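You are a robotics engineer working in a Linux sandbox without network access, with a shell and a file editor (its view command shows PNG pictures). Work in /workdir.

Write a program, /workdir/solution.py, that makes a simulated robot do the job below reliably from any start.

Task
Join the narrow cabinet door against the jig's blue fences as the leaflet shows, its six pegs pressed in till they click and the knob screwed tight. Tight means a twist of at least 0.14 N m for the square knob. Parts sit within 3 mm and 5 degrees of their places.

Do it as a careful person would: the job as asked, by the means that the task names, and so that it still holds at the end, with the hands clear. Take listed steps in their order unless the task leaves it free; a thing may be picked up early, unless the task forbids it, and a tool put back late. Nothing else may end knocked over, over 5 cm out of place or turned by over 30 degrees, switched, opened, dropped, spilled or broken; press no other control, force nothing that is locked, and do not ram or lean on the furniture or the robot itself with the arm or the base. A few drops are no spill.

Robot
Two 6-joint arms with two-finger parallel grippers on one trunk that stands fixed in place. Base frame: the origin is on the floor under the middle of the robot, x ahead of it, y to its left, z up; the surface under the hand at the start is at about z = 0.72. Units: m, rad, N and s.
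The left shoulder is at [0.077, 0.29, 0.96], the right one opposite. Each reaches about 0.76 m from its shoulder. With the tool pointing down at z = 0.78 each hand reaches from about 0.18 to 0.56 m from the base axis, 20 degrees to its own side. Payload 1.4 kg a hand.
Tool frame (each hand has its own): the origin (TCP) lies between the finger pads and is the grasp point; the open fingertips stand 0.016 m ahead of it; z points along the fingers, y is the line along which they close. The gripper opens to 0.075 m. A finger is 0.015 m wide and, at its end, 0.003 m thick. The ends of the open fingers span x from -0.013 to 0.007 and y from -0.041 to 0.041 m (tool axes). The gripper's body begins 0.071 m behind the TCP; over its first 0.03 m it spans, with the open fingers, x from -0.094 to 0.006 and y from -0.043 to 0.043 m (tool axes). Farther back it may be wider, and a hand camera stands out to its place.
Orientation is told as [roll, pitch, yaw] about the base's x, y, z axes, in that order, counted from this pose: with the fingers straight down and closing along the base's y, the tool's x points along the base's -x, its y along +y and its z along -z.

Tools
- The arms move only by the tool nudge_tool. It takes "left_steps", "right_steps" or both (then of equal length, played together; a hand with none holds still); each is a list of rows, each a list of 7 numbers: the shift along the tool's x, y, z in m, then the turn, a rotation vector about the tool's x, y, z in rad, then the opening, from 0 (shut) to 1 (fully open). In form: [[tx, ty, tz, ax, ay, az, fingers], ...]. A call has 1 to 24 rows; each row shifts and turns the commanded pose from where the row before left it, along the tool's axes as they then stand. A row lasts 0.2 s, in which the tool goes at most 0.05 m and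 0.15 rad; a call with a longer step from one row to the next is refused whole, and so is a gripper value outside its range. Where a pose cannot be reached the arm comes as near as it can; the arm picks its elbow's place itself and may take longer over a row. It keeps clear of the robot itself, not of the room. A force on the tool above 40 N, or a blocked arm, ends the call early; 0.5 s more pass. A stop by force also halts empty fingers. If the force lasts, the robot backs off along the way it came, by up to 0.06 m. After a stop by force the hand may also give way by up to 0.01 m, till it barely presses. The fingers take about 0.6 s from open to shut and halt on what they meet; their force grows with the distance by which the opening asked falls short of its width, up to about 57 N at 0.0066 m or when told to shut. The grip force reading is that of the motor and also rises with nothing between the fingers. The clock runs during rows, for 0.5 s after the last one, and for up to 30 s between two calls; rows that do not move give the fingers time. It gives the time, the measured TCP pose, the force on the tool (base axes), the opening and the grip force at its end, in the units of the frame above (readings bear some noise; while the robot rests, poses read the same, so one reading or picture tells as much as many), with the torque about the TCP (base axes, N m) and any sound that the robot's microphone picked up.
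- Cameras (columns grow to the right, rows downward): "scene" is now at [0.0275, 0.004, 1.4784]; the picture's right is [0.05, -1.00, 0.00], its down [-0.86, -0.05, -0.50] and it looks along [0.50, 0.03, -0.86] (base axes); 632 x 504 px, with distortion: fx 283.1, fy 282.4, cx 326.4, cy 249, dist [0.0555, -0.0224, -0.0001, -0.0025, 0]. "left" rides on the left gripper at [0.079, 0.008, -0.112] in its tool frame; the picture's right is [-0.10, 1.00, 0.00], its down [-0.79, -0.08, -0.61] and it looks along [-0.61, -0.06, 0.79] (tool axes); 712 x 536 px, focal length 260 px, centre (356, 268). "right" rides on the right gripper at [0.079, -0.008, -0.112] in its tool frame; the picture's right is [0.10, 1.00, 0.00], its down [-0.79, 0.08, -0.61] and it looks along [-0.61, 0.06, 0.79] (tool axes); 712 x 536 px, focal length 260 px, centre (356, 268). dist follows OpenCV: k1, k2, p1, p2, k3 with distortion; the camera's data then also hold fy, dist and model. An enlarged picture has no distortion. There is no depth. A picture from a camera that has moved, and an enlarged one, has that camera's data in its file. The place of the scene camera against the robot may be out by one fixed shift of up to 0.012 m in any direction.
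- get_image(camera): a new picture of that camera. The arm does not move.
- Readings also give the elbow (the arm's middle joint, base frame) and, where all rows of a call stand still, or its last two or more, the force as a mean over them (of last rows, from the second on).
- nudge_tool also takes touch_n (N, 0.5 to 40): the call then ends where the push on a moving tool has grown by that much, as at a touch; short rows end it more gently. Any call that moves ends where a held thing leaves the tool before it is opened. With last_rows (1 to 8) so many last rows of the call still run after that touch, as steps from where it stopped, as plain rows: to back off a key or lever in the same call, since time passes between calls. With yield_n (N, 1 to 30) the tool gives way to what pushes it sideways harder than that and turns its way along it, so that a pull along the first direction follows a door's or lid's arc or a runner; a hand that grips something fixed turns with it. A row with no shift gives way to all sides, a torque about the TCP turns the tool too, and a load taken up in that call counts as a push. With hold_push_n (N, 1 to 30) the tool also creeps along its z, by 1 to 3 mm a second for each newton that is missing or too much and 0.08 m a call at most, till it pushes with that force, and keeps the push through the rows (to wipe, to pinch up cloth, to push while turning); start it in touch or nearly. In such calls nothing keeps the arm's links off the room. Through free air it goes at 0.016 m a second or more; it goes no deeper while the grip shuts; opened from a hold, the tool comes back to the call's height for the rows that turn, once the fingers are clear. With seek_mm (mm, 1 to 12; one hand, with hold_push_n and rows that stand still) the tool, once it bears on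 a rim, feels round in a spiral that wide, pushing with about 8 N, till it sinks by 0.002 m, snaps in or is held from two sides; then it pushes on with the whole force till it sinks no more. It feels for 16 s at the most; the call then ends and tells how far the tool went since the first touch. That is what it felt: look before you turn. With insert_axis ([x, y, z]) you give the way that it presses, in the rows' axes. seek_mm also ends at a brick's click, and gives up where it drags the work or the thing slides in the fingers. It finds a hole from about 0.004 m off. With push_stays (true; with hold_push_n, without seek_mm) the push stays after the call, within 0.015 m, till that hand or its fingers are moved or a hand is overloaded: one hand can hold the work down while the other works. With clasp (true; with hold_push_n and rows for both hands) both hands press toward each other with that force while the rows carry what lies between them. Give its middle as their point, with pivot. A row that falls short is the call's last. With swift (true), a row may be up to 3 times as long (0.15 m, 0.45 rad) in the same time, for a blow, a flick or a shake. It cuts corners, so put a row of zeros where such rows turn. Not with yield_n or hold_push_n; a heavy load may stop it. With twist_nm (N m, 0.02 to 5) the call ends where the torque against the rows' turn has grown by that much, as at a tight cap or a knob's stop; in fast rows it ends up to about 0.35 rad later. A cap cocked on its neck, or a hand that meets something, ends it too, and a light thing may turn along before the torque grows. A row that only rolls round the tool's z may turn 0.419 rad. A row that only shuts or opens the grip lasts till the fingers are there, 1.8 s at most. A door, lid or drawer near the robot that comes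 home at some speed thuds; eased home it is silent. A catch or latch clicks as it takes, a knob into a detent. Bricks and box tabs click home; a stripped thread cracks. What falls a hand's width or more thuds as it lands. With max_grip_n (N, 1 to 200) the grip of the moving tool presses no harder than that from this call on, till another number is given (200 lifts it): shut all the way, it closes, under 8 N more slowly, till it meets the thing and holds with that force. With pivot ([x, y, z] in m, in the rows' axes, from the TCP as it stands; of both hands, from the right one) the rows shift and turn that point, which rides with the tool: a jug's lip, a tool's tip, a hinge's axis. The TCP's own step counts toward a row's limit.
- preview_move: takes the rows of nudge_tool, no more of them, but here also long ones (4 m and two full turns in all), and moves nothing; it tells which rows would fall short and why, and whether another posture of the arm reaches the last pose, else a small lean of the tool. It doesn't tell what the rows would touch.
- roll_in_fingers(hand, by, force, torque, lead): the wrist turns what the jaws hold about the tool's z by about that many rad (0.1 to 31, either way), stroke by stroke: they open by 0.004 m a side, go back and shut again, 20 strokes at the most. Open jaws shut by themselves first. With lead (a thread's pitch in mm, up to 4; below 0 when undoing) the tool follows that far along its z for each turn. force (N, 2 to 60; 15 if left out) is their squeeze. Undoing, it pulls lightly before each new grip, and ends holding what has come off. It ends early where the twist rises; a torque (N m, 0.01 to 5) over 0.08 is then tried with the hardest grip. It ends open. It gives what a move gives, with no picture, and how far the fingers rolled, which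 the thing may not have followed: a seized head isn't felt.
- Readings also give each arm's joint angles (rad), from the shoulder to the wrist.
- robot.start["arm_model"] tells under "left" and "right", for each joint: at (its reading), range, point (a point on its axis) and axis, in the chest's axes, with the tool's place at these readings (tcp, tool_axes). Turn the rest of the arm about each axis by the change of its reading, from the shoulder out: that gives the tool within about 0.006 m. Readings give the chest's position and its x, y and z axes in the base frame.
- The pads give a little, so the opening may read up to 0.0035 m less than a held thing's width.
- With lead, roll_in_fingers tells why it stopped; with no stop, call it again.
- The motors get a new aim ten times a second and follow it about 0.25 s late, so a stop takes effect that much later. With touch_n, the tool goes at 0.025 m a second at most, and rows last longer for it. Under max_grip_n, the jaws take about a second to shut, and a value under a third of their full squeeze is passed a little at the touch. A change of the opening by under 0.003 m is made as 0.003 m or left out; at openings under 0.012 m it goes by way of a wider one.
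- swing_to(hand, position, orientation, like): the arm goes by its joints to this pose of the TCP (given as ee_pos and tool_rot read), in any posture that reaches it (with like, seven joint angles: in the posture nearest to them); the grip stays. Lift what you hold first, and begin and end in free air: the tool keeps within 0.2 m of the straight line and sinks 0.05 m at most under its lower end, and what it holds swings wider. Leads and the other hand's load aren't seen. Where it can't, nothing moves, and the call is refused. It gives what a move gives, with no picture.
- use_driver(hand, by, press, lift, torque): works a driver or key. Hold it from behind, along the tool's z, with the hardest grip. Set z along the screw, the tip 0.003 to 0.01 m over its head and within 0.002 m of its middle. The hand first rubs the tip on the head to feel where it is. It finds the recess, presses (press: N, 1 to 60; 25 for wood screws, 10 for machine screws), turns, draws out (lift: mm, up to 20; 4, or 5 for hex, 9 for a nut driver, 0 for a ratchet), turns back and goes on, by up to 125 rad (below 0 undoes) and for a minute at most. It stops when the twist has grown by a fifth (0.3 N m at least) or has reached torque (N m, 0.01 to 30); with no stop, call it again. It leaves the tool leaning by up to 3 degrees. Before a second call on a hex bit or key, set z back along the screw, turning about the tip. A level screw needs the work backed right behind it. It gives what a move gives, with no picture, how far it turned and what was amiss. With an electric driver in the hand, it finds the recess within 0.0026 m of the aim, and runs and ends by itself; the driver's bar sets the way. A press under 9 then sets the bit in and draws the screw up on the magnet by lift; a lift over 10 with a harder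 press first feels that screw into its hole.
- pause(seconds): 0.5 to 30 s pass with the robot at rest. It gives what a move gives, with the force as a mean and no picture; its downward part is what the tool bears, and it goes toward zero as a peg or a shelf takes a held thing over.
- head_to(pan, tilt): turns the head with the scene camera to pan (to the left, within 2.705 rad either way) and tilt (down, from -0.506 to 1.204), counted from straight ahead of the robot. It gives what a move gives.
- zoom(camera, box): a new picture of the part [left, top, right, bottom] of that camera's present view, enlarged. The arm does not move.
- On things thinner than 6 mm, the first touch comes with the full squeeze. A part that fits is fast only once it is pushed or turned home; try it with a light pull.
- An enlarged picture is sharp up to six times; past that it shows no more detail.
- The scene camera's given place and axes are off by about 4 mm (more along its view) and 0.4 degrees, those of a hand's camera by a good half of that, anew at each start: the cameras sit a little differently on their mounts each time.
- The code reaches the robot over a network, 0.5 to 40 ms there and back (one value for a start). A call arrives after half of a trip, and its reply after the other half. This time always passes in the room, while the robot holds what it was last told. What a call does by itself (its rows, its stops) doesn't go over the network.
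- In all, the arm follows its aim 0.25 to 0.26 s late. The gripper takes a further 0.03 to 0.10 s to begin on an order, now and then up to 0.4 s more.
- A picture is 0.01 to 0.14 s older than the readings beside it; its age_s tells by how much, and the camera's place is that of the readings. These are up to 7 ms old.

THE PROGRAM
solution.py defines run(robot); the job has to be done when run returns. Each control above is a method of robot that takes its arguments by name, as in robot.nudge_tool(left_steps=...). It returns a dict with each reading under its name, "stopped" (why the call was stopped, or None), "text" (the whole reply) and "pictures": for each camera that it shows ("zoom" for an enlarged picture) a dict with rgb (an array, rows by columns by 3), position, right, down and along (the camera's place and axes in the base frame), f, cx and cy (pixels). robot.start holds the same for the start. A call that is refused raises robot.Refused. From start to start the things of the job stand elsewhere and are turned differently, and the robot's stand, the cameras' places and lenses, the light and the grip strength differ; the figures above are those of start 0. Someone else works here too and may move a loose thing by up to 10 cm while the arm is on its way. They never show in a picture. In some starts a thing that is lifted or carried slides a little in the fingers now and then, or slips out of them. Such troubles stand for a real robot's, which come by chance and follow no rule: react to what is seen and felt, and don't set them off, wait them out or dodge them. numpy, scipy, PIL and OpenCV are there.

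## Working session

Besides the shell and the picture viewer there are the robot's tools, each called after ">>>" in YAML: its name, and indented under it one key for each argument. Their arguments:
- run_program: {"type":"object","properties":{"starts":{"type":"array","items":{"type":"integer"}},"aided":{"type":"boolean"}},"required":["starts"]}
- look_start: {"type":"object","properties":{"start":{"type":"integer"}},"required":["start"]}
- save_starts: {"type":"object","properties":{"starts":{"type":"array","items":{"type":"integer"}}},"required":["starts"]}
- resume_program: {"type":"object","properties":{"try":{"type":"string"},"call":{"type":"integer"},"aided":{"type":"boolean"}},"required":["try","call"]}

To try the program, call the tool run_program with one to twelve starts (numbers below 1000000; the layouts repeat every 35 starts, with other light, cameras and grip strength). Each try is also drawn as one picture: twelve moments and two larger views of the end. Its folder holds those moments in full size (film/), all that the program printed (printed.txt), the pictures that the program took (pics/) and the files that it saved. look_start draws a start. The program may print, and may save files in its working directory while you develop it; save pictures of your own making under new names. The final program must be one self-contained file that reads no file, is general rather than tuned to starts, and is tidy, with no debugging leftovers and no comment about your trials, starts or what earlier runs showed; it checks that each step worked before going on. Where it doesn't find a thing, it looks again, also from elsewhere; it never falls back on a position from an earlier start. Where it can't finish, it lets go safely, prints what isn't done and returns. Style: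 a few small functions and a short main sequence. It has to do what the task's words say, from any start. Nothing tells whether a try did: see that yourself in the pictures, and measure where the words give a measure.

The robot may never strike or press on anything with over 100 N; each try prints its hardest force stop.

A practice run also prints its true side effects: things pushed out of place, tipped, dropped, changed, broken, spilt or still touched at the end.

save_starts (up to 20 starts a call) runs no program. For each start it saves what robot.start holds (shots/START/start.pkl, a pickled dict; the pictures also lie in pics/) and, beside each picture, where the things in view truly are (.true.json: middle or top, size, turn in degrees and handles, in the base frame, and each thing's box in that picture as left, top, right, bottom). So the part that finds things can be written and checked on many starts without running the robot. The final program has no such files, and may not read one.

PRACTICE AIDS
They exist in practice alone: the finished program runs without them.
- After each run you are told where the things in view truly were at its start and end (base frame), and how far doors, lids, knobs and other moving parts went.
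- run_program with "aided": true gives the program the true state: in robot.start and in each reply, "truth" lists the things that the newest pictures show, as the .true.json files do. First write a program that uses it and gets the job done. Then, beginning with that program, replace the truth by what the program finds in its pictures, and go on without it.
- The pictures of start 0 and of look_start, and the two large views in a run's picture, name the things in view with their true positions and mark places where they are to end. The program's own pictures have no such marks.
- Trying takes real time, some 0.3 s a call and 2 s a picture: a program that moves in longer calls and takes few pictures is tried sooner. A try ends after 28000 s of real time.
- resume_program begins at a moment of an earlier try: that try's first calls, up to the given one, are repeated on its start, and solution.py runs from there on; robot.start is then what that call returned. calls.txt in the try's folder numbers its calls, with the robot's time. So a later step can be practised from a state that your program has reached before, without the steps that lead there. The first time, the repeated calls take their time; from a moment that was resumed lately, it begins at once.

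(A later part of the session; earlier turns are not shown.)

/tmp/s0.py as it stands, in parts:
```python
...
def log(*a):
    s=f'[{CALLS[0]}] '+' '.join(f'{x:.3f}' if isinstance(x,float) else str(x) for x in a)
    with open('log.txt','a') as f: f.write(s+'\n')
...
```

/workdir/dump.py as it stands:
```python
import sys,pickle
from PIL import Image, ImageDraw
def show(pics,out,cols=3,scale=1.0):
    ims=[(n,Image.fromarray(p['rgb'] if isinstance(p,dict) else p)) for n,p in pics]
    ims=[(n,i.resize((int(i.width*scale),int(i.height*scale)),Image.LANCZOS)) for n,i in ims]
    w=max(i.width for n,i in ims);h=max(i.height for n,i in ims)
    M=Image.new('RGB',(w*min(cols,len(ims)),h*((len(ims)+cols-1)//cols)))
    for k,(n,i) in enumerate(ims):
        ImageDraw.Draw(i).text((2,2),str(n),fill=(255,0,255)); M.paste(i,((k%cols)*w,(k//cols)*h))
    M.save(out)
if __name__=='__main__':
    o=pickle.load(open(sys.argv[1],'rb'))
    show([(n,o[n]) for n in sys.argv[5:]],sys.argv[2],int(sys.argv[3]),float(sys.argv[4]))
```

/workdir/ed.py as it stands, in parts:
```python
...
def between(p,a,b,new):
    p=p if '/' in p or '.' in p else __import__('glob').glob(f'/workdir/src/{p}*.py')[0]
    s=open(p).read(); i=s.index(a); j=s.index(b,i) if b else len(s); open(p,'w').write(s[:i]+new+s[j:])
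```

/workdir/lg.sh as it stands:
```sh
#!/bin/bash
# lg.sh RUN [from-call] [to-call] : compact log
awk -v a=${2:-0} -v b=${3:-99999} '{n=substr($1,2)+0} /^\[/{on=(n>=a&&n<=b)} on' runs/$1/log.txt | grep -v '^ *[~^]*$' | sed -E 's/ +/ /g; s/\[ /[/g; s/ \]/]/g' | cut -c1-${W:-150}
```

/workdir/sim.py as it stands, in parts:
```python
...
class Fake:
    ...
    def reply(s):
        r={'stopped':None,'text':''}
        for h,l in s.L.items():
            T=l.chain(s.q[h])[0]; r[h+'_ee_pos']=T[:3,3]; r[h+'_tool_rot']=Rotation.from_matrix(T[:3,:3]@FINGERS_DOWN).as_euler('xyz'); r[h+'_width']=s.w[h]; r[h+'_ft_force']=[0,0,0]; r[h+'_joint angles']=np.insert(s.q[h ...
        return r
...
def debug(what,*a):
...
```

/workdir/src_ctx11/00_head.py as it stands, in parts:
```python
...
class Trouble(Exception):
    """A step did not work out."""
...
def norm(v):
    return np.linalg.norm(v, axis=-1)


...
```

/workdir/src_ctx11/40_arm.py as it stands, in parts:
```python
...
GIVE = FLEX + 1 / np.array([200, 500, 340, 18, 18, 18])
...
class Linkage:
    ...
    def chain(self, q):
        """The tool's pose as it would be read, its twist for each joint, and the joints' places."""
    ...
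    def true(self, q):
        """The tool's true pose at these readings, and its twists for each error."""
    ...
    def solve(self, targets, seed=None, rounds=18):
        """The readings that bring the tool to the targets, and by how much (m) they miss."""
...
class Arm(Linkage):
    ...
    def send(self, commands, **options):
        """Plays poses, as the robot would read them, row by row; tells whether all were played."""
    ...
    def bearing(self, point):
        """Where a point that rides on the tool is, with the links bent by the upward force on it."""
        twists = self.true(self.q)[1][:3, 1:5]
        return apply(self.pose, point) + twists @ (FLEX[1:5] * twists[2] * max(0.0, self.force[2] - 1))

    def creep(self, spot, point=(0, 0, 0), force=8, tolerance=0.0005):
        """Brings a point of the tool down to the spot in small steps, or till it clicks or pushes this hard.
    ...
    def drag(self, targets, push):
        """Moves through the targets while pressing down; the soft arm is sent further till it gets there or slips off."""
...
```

```bash
cd /workdir && ./lg.sh 047_start120 940 1026 | cut -c1-110 | awk 'NR<32 || NR%4==0'; echo; ./lg.sh 047_start119 918 947 | cut -c1-110
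```

```text
[940] press [-0.7 1.2 -5.2] flex [0. 0. 0.] [-2.5 1.6 0.3] 
[941] press [-1. 1.5 -4.4] flex [0. 0. 0.] [-0.5 0.9 0.8] 
[942] press [-3.3 2.3 -0.6] flex [0. 0. 0.] [0.2 0.6 0.2] 
[943] press [-1.6 0.9 1.1] flex [0. 0. 0.] [1.4 -0.9 -0.1] 
[944] press [-1.6 1. 0.9] flex [0. 0. 0.] [-0.6 1.1 0.1] 
[945] press [-1.4 1. -0.3] flex [0. 0. 0.] [2.2 -1.5 -0.4] 
[946] press [-0.2 0. 0.2] flex [0. 0. 0.] [2.4 -1.8 -1.1] 
[948] o126 look left 0.89 arm [0.3 0.3 -0.2 -0.1 0.1 -0.] stile 0.97 [-0. -0.1 -0.]
[948] press [-0.5 -0.4 -10.5] flex [0. 0. 0.] [2.4 -1.8 -1.1] 
[949] press [0.1 -0.8 -10.] flex [0. 0. 0.] [1.9 -2. -0.9] 
[950] press [0.4 -0.6 -9.7] flex [0. 0. 0.] [1.2 -1.3 -0.6] 
[951] press [0. -0.6 -9.8] flex [0. 0. 0.] [-0.3 0.8 0.2] 
[952] press [1.1 -1.3 -7.3] flex [0. 0. 0.] [0.7 -1.3 -0.3] 
[953] press [0.8 -1. -7.4] flex [0. 0. 0.] [1.6 -1.1 -0.1] 
[954] press [0.8 -0.9 -5.7] flex [0. 0. 0.] [-2.7 2.2 -0.2] 
[955] press [0.1 -0.7 -3.7] flex [0. 0. 0.] [-1.6 1.3 0.4] 
[956] press [0.2 -0.8 -3.5] flex [0. 0. 0.] [1.4 0.4 0.5] 
[957] press [-0. -0.7 -3.6] flex [0.3 0.1 0.4] [-1.9 1.4 2.] 
[958] press [-0.2 -1. -2.8] flex [0.3 0.1 0.4] [-3. 0.9 2.] 
[959] press [-0.6 -1.5 -2.6] flex [0.5 0.1 0.8] [-4.9 2.7 2.9] 
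[960] press [-0.9 -1.9 -2.3] flex [0.8 0.2 1.3] [-4.8 2.7 4.] 
[961] press [-0.7 -1.3 -1.9] flex [0.9 0.3 1.5] [-3.1 1. 4.4] 
[962] press [-0.6 -1.5 0.7] flex [1. 0.3 1.6] [1.5 -0.7 4.6] 
[963] press [0.1 -0.9 2.6] flex [0.7 0.2 1.1] [-0.7 2.4 3.5] 
[964] press [0.2 0.4 2.2] flex [0.7 0.2 1.2] [-0.7 1.2 3.7] 
[965] press [0.8 0.1 3.3] flex [0.7 0.2 1.2] [1. 0.4 3.6] 
[966] press [1.6 0.9 3.2] flex [0.7 0.2 1.2] [0.8 0.5 3.6] 
[967] press [1.3 1. 2.7] flex [0.9 0.2 1.5] [2.2 0.3 4.3] 
[968] press [2. 2.1 2.8] flex [0.7 0.2 1.1] [1.8 0.4 3.6] 
[969] press [2.9 2.5 3.5] flex [0.5 0.1 0.7] [1.6 1.1 2.7] 
[970] press [2.8 2.3 3.2] flex [0.4 0.1 0.6] [3.8 -1.7 2.4] 
[971] press [2.8 1.3 2.6] flex [0.6 0.2 0.9] [3.7 -1.7 3.2] 
[975] press [3.5 1.3 3.4] flex [0.2 0.1 0.3] [-1.5 1.2 1.7] 
[979] press [2.4 -0.1 2.2] flex [1. 0.2 1.4] [2.5 -2.7 4.3] 
[983] press [2.8 -0.2 2.1] flex [1.3 0.3 1.8] [0.8 -0.3 5.4] 
[987] press [5. 2.6 2.6] flex [0.7 0.2 1.] [1.6 0.8 3.5] 
[991] press [6.5 1.7 2.6] flex [1.4 0.3 1.7] [3.7 -1.4 5.6] 
[995] press [7.1 2.2 2.8] flex [1.2 0.2 1.5] [4.6 -1.3 5.1] 
[999] press [11.8 2.9 2.8] flex [1.2 0.2 1.3] [5.6 -2.2 4.8] 
[1003] press [16.1 1.9 3.1] flex [0.9 0.1 1.] [3.6 0.4 4.1] 
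[1007] press [20. 2.5 2.6] flex [1.3 0.2 1.3] [1.8 -0.3 5.3] 
[1011] press [23.6 2.6 1.2] flex [1.6 0.2 1.6] [4.3 -1.9 6.4] 
[1014] press [25.6 2.6 -22.] flex [1.7 0.2 1.7] [4.9 -1.4 7.] 
[1018] press [23.7 1.8 -22.9] flex [4. 0.4 3.8] [3.5 -4. 14.8] 
[1022] press [23.8 0.2 -21.9] flex [5.6 0.7 5.3] [0.9 -4.2 21.] 
[1025] clicked True [-0.3 -2.2 21.7]

[918] press [0.2 0.2 0.7] flex [0. 0. 0.] [-1.8 -2.6 0.3] 
[920] o135 look right 0.84 arm [0. 0.1 0.2 -0. -0. -0.] stile 0.88 [-0.1 0. 0.1]
[920] press [0.1 0.1 -10.5] flex [0. 0. 0.] [-1.8 -2.6 0.3] 
[921] press [0.1 0.5 -9.] flex [0.2 0.2 0.3] [-0.4 -1.4 1.5] 
[922] press [0.4 0.8 -8.3] flex [0. 0. 0.] [-0.5 -0.3 0.3] 
[923] press [-0.3 -0.2 -7.3] flex [0. 0. 0.] [-1.7 -1.9 0.6] 
[924] press [-0.3 -0.1 -6.7] flex [0. 0. 0.] [-0.4 -0.5 0.1] 
[925] press [-0.6 -0.4 -5.4] flex [0.3 0.3 0.6] [-2.4 -1.5 1.9] 
[926] press [-0.3 -0.2 -4.7] flex [0.1 0.1 0.1] [-0.1 -0.4 1.2] 
[927] press [-1. -0.7 -3.7] flex [0.7 0.7 1.2] [-2.1 -2.9 2.9] 
[928] press [-0.8 -0.5 -3.4] flex [0.5 0.5 0.8] [-3. -3.3 2.3] 
[929] press [-0.8 -0.8 -3.3] flex [0.6 0.6 1.1] [-1.8 -1. 2.7] 
[930] press [-1.3 -0.9 -3.] flex [1. 1. 1.7] [-3.2 -4.5 3.7] 
[931] press [-1.8 -0.9 -3.] flex [1.3 1.3 2.2] [-2.2 -1.9 4.5] 
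[932] press [-1.1 -0.5 -1.5] flex [0.9 1. 1.6] [-0.9 -1.2 3.6] 
[933] press [-0.9 -0.3 -1.1] flex [0.9 0.9 1.5] [1.4 1.1 3.5] 
[934] press [-0.1 -0.9 -0.2] flex [0.7 0.7 1.2] [1.5 1.1 2.9] 
[935] press [0.2 -1.8 -1.1] flex [1.3 1.4 2.3] [1.4 0.1 4.7] 
[936] press [0.5 -1.2 -0.3] flex [1.1 1.1 1.9] [2. 2.6 4.] 
[937] press [0.7 -0.8 0.4] flex [1.2 1.2 2.] [2.3 1.5 4.2] 
[938] press [0.4 -1. 0.2] flex [1.7 1.7 2.8] [0.9 2.4 5.6] 
[939] press [0.9 -0.6 1.1] flex [2.1 2.1 3.5] [3.3 2.6 6.7] 
[940] press [1.9 0.1 2.3] flex [1.8 1.9 3.1] [3.1 3.3 6.1] 
[941] press [3.7 1.6 4.] flex [1.8 1.8 3.] [3.3 3.7 5.9] 
[942] press [5.2 3.1 4.3] flex [1.7 1.7 2.8] [4.2 4. 5.6] 
[943] press [5.6 4.4 4.2] flex [1.9 2. 3.2] [3.3 5.3 6.3] 
[944] press [6.9 5.6 3.8] flex [2.4 2.4 3.8] [3.6 4.4 7.5] 
[944] depth peg 56 0 [6.94 5.56 9.8] [3.6 4.4 7.5]
[945] press [7.6 6.2 -19.7] flex [2.2 2.2 3.5] [3.7 4.8 7.] 
[946] press [7.6 5.6 -20.] flex [2.7 2.8 4.3] [2.7 3.2 8.4] 
[947] press [6.5 4.5 -20.2] flex [3.7 3.8 5.9] [1.3 1.5 11.3] 
[947] clicked False [1.3 1.5 11.3]
```

```bash
cd /workdir && cat ed.py mk_real.py dev.py sim2.sh && sed -n 1,60p sim.py && ls runs/047_start12[012]/found* | tr '\n' ' '
```

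```text
def sub(p,a,b):
    p=p if '/' in p or '.' in p else __import__('glob').glob(f'/workdir/src/{p}*.py')[0]
    s=open(p).read(); assert s.count(a)>=1,(p,a); open(p,'w').write(s.replace(a,b))
def between(p,a,b,new):
    p=p if '/' in p or '.' in p else __import__('glob').glob(f'/workdir/src/{p}*.py')[0]
    s=open(p).read(); i=s.index(a); j=s.index(b,i) if b else len(s); open(p,'w').write(s[:i]+new+s[j:])
"""layouts from head mosaics"""
from dev import *
L={}; ims=[]
def load_found(f):
    d=pickle.load(open(f,'rb')); T=d['camera']
    return d,Picture(dict(rgb=cv2.imdecode(d['png'],1),f=d['f'],cx=d['centre'][0],cy=d['centre'][1],position=T[:3,3],right=T[:3,0],down=T[:3,1],along=T[:3,2]))
if __name__=='__main__':
  for st in range(35):
    b=Bench.__new__(Bench); b.arms=[]; b.joined=[]; b.lost=[]; b.loose=[]
    if st<12:
        o=pickle.load(open(f'runs/004_start{st}/out.pkl','rb'))
        pic=mosaic([r['pictures']['zoom'] for r in o[1:]]); ov=Overview(pic,pic.told,[TRUNK]); b.jig=ov.find_jig(); b.leaflet=ov.find_leaflet(b.jig); cam=ov.camera
    else:
        d,pic=load_found(glob.glob(f'runs/04[23]_start{st}/found001.pkl')[0]); cam=d['camera']
        b.jig,b.leaflet=Thing('jig',d['jig']),Thing('leaflet',d['leaflet'])
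    ov=Overview(pic,cam,[TRUNK]); left=b.left=ov.table_edge(apply(b.jig.pose,(-.05,.05,0)),(0,1,0))[1]
    b.find_loose(b.overview(pic,cam,[TRUNK]))
    print(b.missing() or '',end='')
    if st==11: b.loose.append(Thing('stile',flat(.19,.03,TABLE,np.pi)))
    L[st]=dict(jig=b.jig.pose,leaflet=b.leaflet.pose,loose=[(t.kind,t.pose) for t in b.loose],left=left,png=cv2.imencode('.jpg',pic.rgb,[1,95])[1],f=pic.f,centre=pic.centre,camera=cam)
    print(st,b.missing() or '','%.3f'%(left-b.jig.place[1]),end=' ; ')
  pickle.dump(L,open('layouts.pkl','wb'))
import glob,pickle,sys,time,os
import numpy as np
np.set_printoptions(precision=2,suppress=True,linewidth=200)
for f in sorted(glob.glob('/workdir/src/[0-8]*.py')): exec(compile(open(f).read(),f,'exec'))
from dump import show
def overlay(fit,k=0):
    pic=fit.pictures[k]; im=pic.rgb.copy(); u=fit.project(pic,fit.visible())[0]
    for w in u: cv2.circle(im,(int(w[0]*16),int(w[1]*16)),12,(255,0,0),-1,cv2.LINE_AA,4)
    return im
KIND={'door stile':('stile',90),'door rail':('rail',90),'knob rail':('knob rail',90),'raised panel':('panel',90),'square knob':('knob',0),'peg holder':('holder',90)}
def from_truth(truth):
    out=[]
    for t in truth:
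        if t['name'] in KIND:
            k,a=KIND[t['name']]; out.append(Thing(k,flat(*t['centre'][:2],round(t['foot_top_z'][0],3),(t['yaw']+a)*DEG)))
    return out
def read_pose(r,h): return pose(r[h+'_ee_pos'],Rotation.from_euler('xyz',r[h+'_tool_rot']).as_matrix()@FINGERS_DOWN)
def draw(pic,cam,things,im=None,col=(255,0,0)):
    im=pic.rgb.copy() if im is None else im
    for t in things:
        f=Fit([pic],cam,np.eye(4),FIXED,[(t,FIXED)]); u=f.project(pic,f.visible())[0]
        for w in u: cv2.circle(im,(int(w[0]*16),int(w[1]*16)),10,col,-1,cv2.LINE_AA,4)
        c=pic.pixels(cam,t.place); cv2.putText(im,f'{t.kind} {t.match:.2f}',(int(c[0]),int(c[1])),0,0.45,(255,255,0),1)
    return im
def debug(*a): pass
import json
from PIL import Image
def load(p):
    d=json.load(open(p+'.json')); d['rgb']=np.array(Image.open(p+'.png').convert('RGB')); return Picture(d)
def load_raw(p):
    d=json.load(open(p+'.json')); d['rgb']=np.array(Image.open(p+'.png').convert('RGB')); return d
def surveys(run):
    """all head mosaics of a run"""
    fs=sorted(glob.glob(f'/workdir/runs/{run}/pics/*.png'),key=lambda f:int(os.path.basename(f).split('_')[0])); out=[]
    for i,f in enumerate(fs):
        if f.endswith('scene.png') and len(fs)>i+6 and all(g.endswith('zoom.png') for g in fs[i+1:i+7]): out.append(mosaic([load_raw(g[:-4]) for g in fs[i+1:i+7]]))
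    return out
def mosaic_at(run,last):
    fs=[glob.glob(f'/workdir/runs/{run}/pics/{k:03d}_zoom.png')[0][:-4] for k in range(last-5,last+1)]
    return mosaic([load_raw(f) for f in fs])
def crop(im,pic,cam,place,r=110,scale=2):
    c=pic.pixels(cam,place).astype(int); p=np.pad(im,((r,r),(r,r),(0,0))); return cv2.resize(p[c[1]:c[1]+2*r,c[0]:c[0]+2*r],None,fx=scale,fy=scale,interpolation=cv2.INTER_CUBIC)
export OMP_NUM_THREADS=1 OPENBLAS_NUM_THREADS=1
(timeout 570 python sim.py $1 "list(${2:-range(35)})[::2]" > /tmp/a.txt 2>&1 &  timeout 570 python sim.py $1 "list(${2:-range(35)})[1::2]" > /tmp/b.txt 2>&1; wait); cat /tmp/a.txt /tmp/b.txt | grep -v '^ *[~^]*$' | sort -n -s | cut -c1-${W:-200}
"""offline planning harness: perfect arms, no pictures"""
exec(open('dev.py').read())
import traceback
VERB='-v' in sys.argv
class Refused(Exception): pass
class Fake:
    Refused=Refused
    def __init__(s,start):
        s.start=start; s.L={h:Linkage(start,h) for h in ('left','right')}; s.calls=0
        for l in s.L.values(): l.errors=l.errors*0
        s.cmd={h:read_pose(start,h) for h in s.L}; s.q={h:l.zero for h,l in s.L.items()}; s.w={h:.075 for h in s.L}; s.rows=0
    def reply(s):
        r={'stopped':None,'text':''}
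        for h,l in s.L.items():
            T=l.chain(s.q[h])[0]; r[h+'_ee_pos']=T[:3,3]; r[h+'_tool_rot']=Rotation.from_matrix(T[:3,:3]@FINGERS_DOWN).as_euler('xyz'); r[h+'_width']=s.w[h]; r[h+'_ft_force']=[0,0,0]; r[h+'_joint angles']=np.insert(s.q[h],2,0); r[h+'_moment']=[0,0,0]
        return r
    def nudge_tool(s,**k):
        s.calls+=1
        for h in s.L:
            for row in k.get(h+'_steps',[]):
                assert norm(row[:3])<=.05 and norm(row[3:6])<=.15 and 0<=row[6]<=1,row
                s.cmd[h]=s.cmd[h]@pose(row[:3],turn(row[3:6])); s.rows+=1
                held=s.arms[h=='right'].held
                s.w[h]=max(row[6]*.075,{'peg':.014,'knob':.03,'stile':.042,'panel':.058}.get(held.kind,.04) if held else 0)
            if h+'_steps' in k: s.q[h]=s.L[h].solve(s.cmd[h],s.q[h],40)[0]
        return s.reply()
    def swing_to(s,hand,position,orientation,**k):
        s.calls+=1; s.cmd[hand]=pose(position,Rotation.from_euler('xyz',orientation).as_matrix()@FINGERS_DOWN); s.q[hand]=s.L[hand].solve(s.cmd[hand])[0]; return s.reply()
FRICTION_LAG=FRICTION_LAG*0; USUAL_ERRORS=USUAL_ERRORS*0
Bench.look=lambda *a,**k:1.0
Bench.inspect=lambda s,*a:s.use(None)
Bench.survey=lambda s,**k:s.use(None)
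Arm.find_mount=lambda s:True
check_hold=lambda arm:None
def find_peg_again(b,a,p):
    if .1<abs(p.pose[2,2])<.93 and p.place[2]<BOARD+.01: p.pose=flat(*p.place,np.arctan2(-p.pose[1,2],-p.pose[0,2]))@on_side(0)
    if abs(p.pose[2,2])<.5 and p.place[2]<BOARD+.01: p.pose[2,3]=TABLE+.007
def _creep(s,spot,point=(0,0,0),*a,**k): s.move(shifted(s.pose,spot-apply(s.pose,point))); return False
Arm.creep=_creep
def peg_height(bench,arm,peg,stile,mouth):
    h=0. if STATE['home'] else .004; peg.pose=pose(apply(stile.pose,mouth)+(0.005+h)*UP); return h
STATE={}
def press(arm,stile,mouth,force):
    STATE['home']=force>20; arm.held.pose=arm.pose@inverse(arm.hold); let_go(arm); return force>20
def stroke(bench,knob,rail,firm):
    arm,grip,steps=best_stroke(bench,knob); NOTE.append(f'{arm.side[0]}x{steps}'); hover(bench,arm,knob,grip); return True
knob_height=lambda *a:0.
NOTE=[]
def debug(what,*a):
    if what=='grasp': NOTE.append(f"{a[0].side[0].upper()}{round(np.arcsin(-a[2][2,0])/DEG)}")
    if what=='depth': NOTE.append(f'>{a[1]}')
    if what=='drawn':
        NOTE.append(f'DRAG{a[4]}' if a[2] else f'PUSH{a[4]}'); t=STATE['b'].focus
        if t.kind!='peg': t.pose=shifted(t.pose,a[3]*.0003)
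        elif not a[2]: t.pose=flat(*t.place,np.arctan2(a[3][1],a[3][0]))@on_side(.002)
    if what=='put' and a[1].kind=='peg' and abs(a[2][2,2])>.1: NOTE.append(f'LEAN{round(np.arccos(a[2][2,2])/DEG)}')
    if what=='beside': NOTE.append(f'{a[0][0]}{a[1]}')
    if what=='trouble': NOTE.append('TROUBLE('+'<'.join(f.name for f in traceback.extract_tb(sys.exc_info()[2])[:1:-1])+': '+str(sys.exc_info()[1])+')')
    if what=='plan' and VERB: print('   ',*a)
def make(n):
runs/047_start120/found001.pkl runs/047_start120/found064.pkl runs/047_start120/found066.pkl runs/047_start120/found068.pkl runs/047_start120/found131.pkl runs/047_start120/found135.pkl runs/047_start120/found138.pkl runs/047_start120/found177.pkl runs/047_start120/found201.pkl runs/047_start120/found208.pkl runs/047_start120/found214.pkl runs/047_start120/found219.pkl runs/047_start120/found226.pkl runs/047_start120/found230.pkl runs/047_start120/found235.pkl runs/047_start120/found242.pkl runs/047_start120/found248.pkl runs/047_start120/found253.pkl runs/047_start121/found001.pkl runs/047_start121/found110.pkl runs/047_start121/found112.pkl runs/047_start121/found115.pkl runs/047_start121/found117.pkl runs/047_start121/found120.pkl runs/047_start121/found122.pkl runs/047_start121/found125.pkl runs/047_start121/found127.pkl runs/047_start122/found001.pkl runs/047_start122/found022.pkl runs/047_start122/found074.pkl runs/047_start122/found143.pkl runs/047_start122/found147.pkl runs/047_start122/found150.pkl runs/047_start122/found152.pkl runs/047_start122/found155.pkl runs/047_start122/found157.pkl runs/047_start122/found160.pkl runs/047_start122/found162.pkl 
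```

```bash
cd /workdir && python - <<'E'
exec(open('ed.py').read())
# A: creep
between('40','    def creep(self','    def drag(self','''    def creep(self, spot, point=(0, 0, 0), force=8, tolerance=0.0005):
        """Brings a point of the tool down to the spot in small steps, or till it clicks, strays or pushes this hard.

        Once it bears, the commands of all joints lead so that the push stays upright, by little more than is felt.
        """
        command, level, pushed = self.q + self.lead, self.bearing(point)[2], max(0.0, self.force[2])
        for count in range(80):
            at, twists = self.bearing(point), self.true(self.q)[1][:3, :6]
            debug("press", self, spot - at)
            bears, aside = np.clip((self.force[2] - 2) / 3, 0, 1), norm((spot - at)[:2])
            if norm(spot - at) < tolerance + 0.00003 * count or self.force[2] > force:
                return
            if bears > 0.4 and (at[2] < spot[2] + tolerance or aside > 0.007):
                return
            level = np.clip(level + bears * (at[2] - level), at[2] - 0.004, at[2] + 0.004)
            down = min(level - spot[2], 2.2 * tolerance if aside < 2.2 * tolerance and bears < 0.5 else 0.0004)
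            steps = np.linalg.solve(twists[:, :3].T @ twists[:, :3] + 2e-4 * np.eye(3), twists[:, :3].T)
            gains = 0.25 * bears + (1 - bears) * np.array([0.7, 0.6, 0.25])
            command[:3] += gains * (steps @ (np.r_[spot[:2], level] - at).clip(-0.004, 0.004)) - steps[:, 2] * down
            more = np.clip(max(0.0, self.force[2]) * 1.25 + 3 - pushed, -1.6, 1.6 * bears)
            command, level, pushed = command - more * GIVE * twists[2], level - down, pushed + more
            debug("pushing", pushed)
            if not self.send([self.chain(command)[0]] * 2):
                raise Trouble("the hand was stopped on its way down")
            if "snap" in self.reply["text"]:
                return

''')
E
python - <<'E'
import re,glob,numpy as np
# how does force grow against accumulated feed-forward in the 31 N presses?
rows=[]
for d in sorted(glob.glob('/workdir/runs/047_*')):
    L=open(d+'/log.txt').read().split('\n'); cur=[]; 
    for i,l in enumerate(L+['']):
        m=re.match(r'\[(\d+)\]\s+press \[([^\]]*)\] flex \[([^\]]*)\] \[([^\]]*)\]',l)
        if m: cur.append((int(m[1]),[float(x) for x in m[2].split()],[float(x) for x in m[4].split()]))
        elif cur and not re.match(r'\[\d+\]\s+>',l):
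            if 'clicked' in l and len(cur)>6:
                f=np.array([c[2][2] for c in cur]); p=f[0]+np.r_[0,np.cumsum(1.6*np.clip((f-2)/3,0,1))[:-1]]
                rows.append((d[-3:],cur[0][0],len(cur),f[0],f[-1],p[-1].round(1),(p-f).max().round(1),round(cur[-1][1][2]-cur[0][1][2],1),l.split()[2]))
            cur=[]
for r in rows: print(*r)
E
```

```text
117 610 7 3.5 13.5 12.3 0.0 2.3 True
117 719 15 1.5 19.9 19.5 0.0 2.7 True
117 932 10 1.0 7.8 7.4 2.3 3.1 True
117 1079 10 1.9 11.7 13.4 1.7 2.1 True
117 1189 9 3.5 10.3 13.3 3.7 4.0 False
117 1226 14 2.2 9.5 13.2 3.7 3.7 True
117 1379 11 -0.5 11.0 10.1 0.0 3.2 True
118 553 11 8.3 15.1 24.3 9.2 6.9 True
118 699 14 -0.3 12.4 9.0 0.0 3.2 True
118 762 25 -0.2 32.6 30.2 0.1 8.2 False
118 858 26 0.3 33.5 33.3 3.0 8.6 False
118 1076 24 1.0 13.9 15.6 4.2 1.0 True
119 663 10 -0.6 10.6 5.6 0.0 2.7 True
119 827 12 0.4 12.6 12.7 0.3 4.1 True
119 1174 7 4.8 9.7 14.3 4.6 3.0 True
119 1543 11 2.2 11.8 11.9 1.7 1.1 False
119 1584 9 1.5 8.4 10.4 2.0 3.8 True
119 1752 13 -0.5 20.8 11.2 0.0 1.1 True
120 661 22 6.6 31.6 39.8 11.2 14.0 False
120 720 19 0.1 16.6 20.8 4.2 4.3 True
120 836 14 -1.4 11.3 9.6 0.3 4.2 False
120 1014 11 7.0 23.1 23.0 1.9 1.2 True
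120 1109 26 -0.2 31.8 34.1 2.3 9.5 False
121 521 11 2.9 18.8 17.2 0.0 3.3 True
121 605 11 7.5 21.3 23.5 3.8 5.2 True
122 641 10 5.0 14.6 18.7 4.1 5.1 True
122 762 13 0.1 13.4 12.9 0.2 4.8 True
122 890 16 1.0 18.9 18.2 1.7 2.2 True
123 541 20 0.2 12.5 17.8 5.3 5.0 True
123 648 11 1.5 12.1 13.1 2.4 1.6 False
123 841 20 3.7 22.5 32.7 10.2 5.6 True
123 1026 12 0.9 10.5 9.2 1.3 3.0 False
123 1066 14 2.7 17.2 19.3 4.4 5.0 True
123 1261 8 6.1 10.6 17.0 6.9 2.4 False
123 1310 9 0.2 7.3 5.7 1.5 1.2 True
123 1351 23 1.6 31.8 35.2 3.7 9.9 False
123 1763 15 0.1 13.3 15.0 1.7 4.2 True
124 607 7 6.6 12.7 16.2 3.5 3.4 True
124 740 8 6.6 17.8 17.8 1.9 1.6 True
124 874 9 -1.1 9.6 5.3 0.0 3.0 True
124 1011 14 -1.0 14.7 14.0 0.0 3.9 True
124 1521 8 1.3 8.3 9.8 1.5 1.8 True
125 515 7 4.4 9.0 13.7 5.1 6.0 True
125 578 10 5.5 19.6 19.9 2.0 2.9 True
125 684 13 0.5 12.7 10.7 0.9 0.4 True
125 1054 28 -0.7 32.9 31.3 0.0 8.7 False
125 1105 8 3.4 10.7 11.6 3.2 1.2 True
125 1265 9 2.0 9.8 11.4 1.6 3.8 True
125 1449 12 1.7 10.3 14.7 4.4 3.6 True
126 654 10 -0.5 12.0 9.1 0.0 1.3 True
126 768 7 3.3 10.4 11.9 1.5 2.6 False
126 796 9 2.0 8.7 12.8 4.1 3.7 True
126 949 16 2.0 20.0 19.7 1.0 2.6 True
126 1081 7 5.0 13.3 14.5 5.3 2.6 False
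126 1131 30 1.7 31.8 44.0 12.2 15.3 False
126 1193 27 2.1 32.5 42.2 10.7 14.4 False
126 1277 25 3.2 32.8 39.2 7.8 13.2 False
126 1355 23 2.1 31.8 34.2 4.6 10.5 False
127 603 9 4.5 9.7 15.7 6.0 5.5 True
127 808 26 0.6 32.4 30.7 0.5 7.9 False
127 913 8 4.6 5.1 9.2 5.5 3.4 True
127 1050 9 1.7 10.9 10.3 0.4 1.2 True
127 1342 18 3.0 23.2 28.9 5.7 4.5 True
127 1648 10 1.1 12.3 10.7 1.2 2.8 True
128 609 33 0.3 32.2 37.1 5.9 10.4 False
128 675 31 0.0 32.6 33.6 2.4 7.5 False
128 737 8 6.1 13.3 15.1 6.2 0.6 True
128 939 9 1.2 9.0 8.0 1.5 3.5 True
128 1123 16 2.1 15.8 20.4 4.6 4.4 True
128 1319 15 1.2 10.4 16.7 6.3 4.0 True
128 1538 10 2.6 11.7 13.7 3.7 5.0 False
```

```bash
cd /workdir && for s in 118 120 123 125 126 127 128; do echo "== $s"; grep -E "snap|clicked|proud|depth|DONE|TROUBLE" runs/047_start$s/log.txt | sed -n '/DONE 6/,$p' | sed -E 's/ +/ /g; s/\[ /[/g' | sed -E 's/> heard: snap.*/SNAP/; s/TROUBLE ([a-z_]+).*/T:\1/; s/^\[[0-9]+\] depth peg (-?[0-9]+) [^[]*\[[^ ]* +[^ ]* +([^] ]*).*/d(\1,\2)/; s/^\[[0-9]+\] clicked (.).* ([0-9.]+) ?\]/c\1\2/; s/^\[[0-9]+\] proud (-?[0-9]+\.[0-9]).*/p\1/; s/^\[[0-9]+\] DONE ([0-9]+).*/<\1>/' | tr '\n' ' ' | cut -c1-900; echo; done
```

```text
== 118
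<6> d(41,6.5) [564] SNAP cT17. p-0.4 <7> d(46,5.35) cF10.6 p4.0 [713] SNAP cT14.6 [725] T:peg_height p0.2 cF32.6 [798] T:peg_height p0.3 cF33.5 p0.2 <8> [896] T:find_peg_again [908] T:find_peg_again [920] T:find_peg_again d(54,7.51) cF14. p3.4 [1100] SNAP cT10.2 p-0.3 <9> d(58,8.77) cF11.6 p-0.0 [1325] SNAP cT8. p-1.1 <10> [1378] T:find_peg_again [1390] T:find_peg_again [1402] T:find_peg_again [1440] T:find_peg_again [1452] T:find_peg_again [1464] T:find_peg_again [1502] T:find_peg_again [1514] T:find_peg_again [1526] T:find_peg_again [1564] T:find_peg_again [1576] T:find_peg_again [1588] T:find_peg_again  attempt(b,go_on); k=len(b.joined); log('DONE',k-1,round(time.time()-t0)) 

== 120
<6> d(41,2.88) d(43,5.75) cF31.6 p3.5 [739] SNAP cT14.7 p-0.3 <7> d(-35,7.09) cF11.3 p0.9 [889] SNAP cT8.9 p0.6 <8> d(-13,7.41) [1025] SNAP cT21.7 [1037] T:peg_height [1059] T:inspect [1066] T:inspect [1073] T:inspect p-0.2 cF31.8 p0.3 <9> d(61,-1.43) d(60,-0.09) d(61,-1.48) d(60,-1.12) d(60,-0.95) d(60,-0.84) [1382] T:fit_in d(61,-1.32) d(61,-0.9) d(61,-1.42) d(61,-1.32) d(60,-1.5) d(61,-1.01) [1628] T:fit_in [1664] T:lose [1703] T:lose [1730] T:lose [1761] T:lose [1803] T:lose [1840] T:lose [1873] T:lose [1917] T:lose [1960] T:lose [1988] T:lose  attempt(b,go_on); k=len(b.joined); log('DONE',k-1,round(time.time()-t0)) 

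== 123
<6> d(60,4.31) cF10.4 p4.7 [561] SNAP cT13.9 p-0.1 <7> d(-41,6.7) cF12.1 p2.2 [701] SNAP cT7. p0.1 <8> d(57,6.64) cF13.1 p3.4 [861] SNAP cT21.4 p-1.0 <9> d(-41,5.81) cF10.5 p6.3 [1080] SNAP cT13. p-0.1 <10> d(62,-0.) d(62,-1.24) d(62,5.51) cF10.6 p5.3 [1319] SNAP cT5.8 p1.7 cF31.8 p1.0 <11> [1435] T:find_peg_again [1462] T:find_peg_again [1487] T:find_peg_again [1614] T:find_peg_again d(-41,8.28) cF10.2 p4.6 [1778] SNAP cT12.2 p0.8 <12> [1829] depth knob 53 0 [-2.17 1.59 5.61] [-1.8 1.7 4.7] <13> 

== 125
<6> d(30,5.96) [522] SNAP cT11.3 p-0.3 <7> d(29,5.73) [588] SNAP cT16.5 p-0.2 <8> d(60,5.53) cF11.7 p3.9 [697] SNAP cT10. p0.1 <9> d(-40,1.14) d(-41,-0.04) d(-40,-0.55) d(-40,1.63) d(-38,0.99) d(-40,1.89) [936] T:fit_in d(-40,5.54) cF11.8 p1.9 cF32.9 p1.8 [1113] SNAP cT10.8 p-0.3 <10> d(56,9.28) cF12. p3.5 [1274] SNAP cT10.2 p-0.0 <11> d(61,5.41) cF13.3 p2.9 [1461] SNAP cT12.6 p0.1 <12> [1526] depth knob 52 0 [-2.21 1.7 6.13] [-2.2 1.6 4.3] <13> 

== 126
<6> d(28,5.83) [470] SNAP cT8.9 p0.0 <7> [516] T:lose d(-44,5.38) cF11.6 p3.6 [664] SNAP cT11.5 p0.7 <8> d(57,5.9) cF10.4 p4.7 [805] SNAP cT9.5 p0.6 <9> d(-43,6.18) cF12.5 p4.6 [965] SNAP cT15. p0.5 <10> d(-43,5.86) cF13.3 p4.4 cF31.8 p3.6 cF32.5 p2.8 [1250] SNAP cT13. p1.8 cF32.8 [1304] T:set_peg p-0.2 cF31.8 p-0.0 <11> d(60,5.4) cF11.4 [1645] SNAP p-1.7 <12> [1733] depth knob 28 0 [-0.88 0.83 8.44] [-1.6 0.8 5.2] [1994] T:knob_height <13> 

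== 127
<6> d(-37,5.59) [612] SNAP cT10.3 p0.8 <7> d(60,5.41) [738] SNAP cT9.4 [752] T:peg_height p0.0 cF32.4 p-0.6 <8> d(39,6.67) [921] SNAP cT7.4 p-0.6 <9> d(-40,6.92) cF12. p4.1 [1059] SNAP cT8.4 p-0.1 <10> d(61,-0.71) d(61,-0.38) d(58,9.07) cF10.2 p4.2 [1360] SNAP cT20.2 p0.3 <11> [1464] T:lose d(-43,5.58) cF11.5 p4.4 [1658] SNAP cT13. p0.4 <12> [1682] T:lose [1744] depth knob 48 0 [-1.82 1.9 6.47] [-2.8 1.8 4.3] <13> 

== 128
<6> d(60,5.46) cF10.5 p3.3 cF32.2 p1.3 cF32.6 p1.4 [745] SNAP cT11.1 p0.8 <7> d(62,-0.79) d(60,5.23) cF12.2 p4.3 [948] SNAP cT9.3 p0.7 <8> d(56,4.82) cF10.9 p5.1 [1139] SNAP cT13.3 p0.6 <9> d(60,5.33) cF10.6 p2.9 [1334] SNAP cT10.5 p-0.1 <10> [1373] T:lose d(-41,5.53) cF11.7 p2.1 [1581] SNAP cT6.9 p0.9 <11> [1805] T:fetch [1838] T:draw_out [1847] T:draw_out [1862] T:draw_out [1871] T:draw_out [1878] T:draw_out [1893] T:draw_out [1902] T:draw_out [1909] T:draw_out [1924] T:draw_out [1933] T:draw_out [1940] T:draw_out  attempt(b,go_on); k=len(b.joined); log('DONE',k-1,round(time.time()-t0)) 
```

```bash
cd /workdir && W=125 ./lg.sh 047_start126 1108 1252 | awk '!/press/ || (++n%4==0)' | head -70
```

```text
[1111] press [3.2 -0.3 0.8] flex [0. 0. 0.] [0.4 -0.3 -0.6] 
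[1115] o160 look left 0.85 arm [-1. 0.1 0.4 0.2 -0.1 -0.1] peg 0.74 [-0. 0.2 0.]
[1116] press [1.3 0.1 -9.] flex [0. 0. 0.] [-1.9 -0.2 -0.2] 
[1120] press [-1.3 -0. -6.8] flex [0. 0. 0.] [-0.6 -1. 0.2] 
[1124] press [-2.1 -0.4 -4.6] flex [0. 0. 0.] [-0.6 -0.5 0.3] 
[1128] press [1.1 0.1 -1.8] flex [0.1 -0. 0.] [-0.8 0. 1.2] 
[1129] grasp left peg [0.54 0.26 0.76] tilt 20 miss [-0.1 -0.2 -0.8 0.3 0.9 -0.3] [-1.8 0.4 1.3]
[1133] press [-2. -0.5 -23.] flex [0.9 -0.1 0.6] [2.1 0. 4.7] 
[1137] press [-1.9 0. -21.5] flex [2. -0.2 1.3] [1.7 1.3 8.9] 
[1141] press [-3.3 0.2 -21.2] flex [3.7 -0.3 2.4] [0.7 0.1 15.5] 
[1145] press [-0.5 0.1 -17.8] flex [3.9 -0.3 2.5] [1.9 0.4 16.5] 
[1149] press [1.6 -0.2 -12.9] flex [4.6 -0.4 2.9] [2.7 0.4 19.4] 
[1153] press [1.4 -0. -12.7] flex [5.8 -0.5 3.7] [-0.4 1.4 25.4] 
[1157] press [3.3 -0.2 -8.] flex [6.2 -0.5 4.] [0.5 0.6 28.3] 
[1160] clicked False [-1.2 0.2 31.8]
[1166] o161 look left 0.87 arm [0.3 -0.4 -0.2 -0. 0.1 0.] peg 0.76 [0.3 0.5 0.]
[1166] proud 3.605 0.125
[1168] press [2.1 -0.8 -5.6] flex [0.2 -0. 0.1] [-0.1 0.4 1.7] 
[1172] press [1.1 -0.1 -1.9] flex [0. 0. 0.] [-2.2 1. 0.] 
[1176] press [-1.3 0.3 0.4] flex [0. 0. 0.] [1.5 -1.1 0.] 
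[1181] o162 look left 0.87 arm [-0.8 0.3 0.3 0.1 -0.1 -0.] peg 0.78 [-0.4 -0.2 0.]
[1181] press [-0.6 -0.2 -8.3] flex [0. 0. 0.] [0.1 0.5 -0.5] 
[1185] press [-1.2 -0.1 -5.] flex [0. 0. 0.] [-2. 0.7 -0.1] 
[1189] press [-0.3 0.2 -1.1] flex [0. 0. 0.] [-1.5 0. -0.1] 
[1191] grasp left peg [0.54 0.26 0.76] tilt 20 miss [-0.5 -0.1 -0.2 0.3 1.1 -0.4] [-0.9 0.4 0.8]
[1194] press [-0.9 -0.3 -22.2] flex [1.1 -0.1 0.7] [-0.4 0.6 5.3] 
[1198] press [-1.3 -0.3 -21.4] flex [2.1 -0.2 1.4] [-2.3 0.5 9.5] 
[1202] press [-2.3 -0.1 -19.4] flex [3.4 -0.3 2.2] [0. 0. 14.5] 
[1206] press [-1.6 -0.1 -15.9] flex [4.5 -0.4 2.9] [0.8 0.1 19.1] 
[1210] press [0.9 -0.1 -12.9] flex [5.1 -0.4 3.2] [0.8 0.3 21.8] 
[1214] press [1.2 0. -10.8] flex [5.9 -0.5 3.7] [-0.3 0.4 25.8] 
[1218] press [2.6 0.1 -7.6] flex [6.7 -0.6 4.3] [1.4 0.7 30.3] 
[1219] clicked False [-0.8 0.7 32.5]
[1225] o163 look left 0.88 arm [0.3 0.2 -0. 0. 0.1 0.1] peg 0.78 [0.3 0.7 0.]
[1225] proud 2.820 0.071
[1229] press [1.6 -0.4 0.8] flex [0. 0. 0.] [-3.3 0.3 0.8] 
[1232] o164 look left 0.88 arm [-0.1 0. 0.1 -0. -0. -0.] peg 0.74 [-0.5 0. 0.]
[1234] press [-1.1 0.1 -5.8] flex [0. -0. 0.] [-1.4 0. 1.1] 
[1238] press [-1.6 0.1 -3.1] flex [0. 0. 0.] [0.5 -1. 0.9] 
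[1242] press [-0.6 0.2 -0.1] flex [0. 0. 0.] [-2.1 0.2 0.1] 
[1242] grasp left peg [0.54 0.26 0.76] tilt 20 miss [0.6 -0.2 0.1 0.1 0.9 -0.2] [-2.1 0.2 0.1]
[1247] press [-0.6 -0.2 -20.3] flex [1.6 -0.1 1.] [-1.8 -0.7 7.3] 
[1250] > heard: snap
[1250] clicked True [0.3 -0.5 13.]
```

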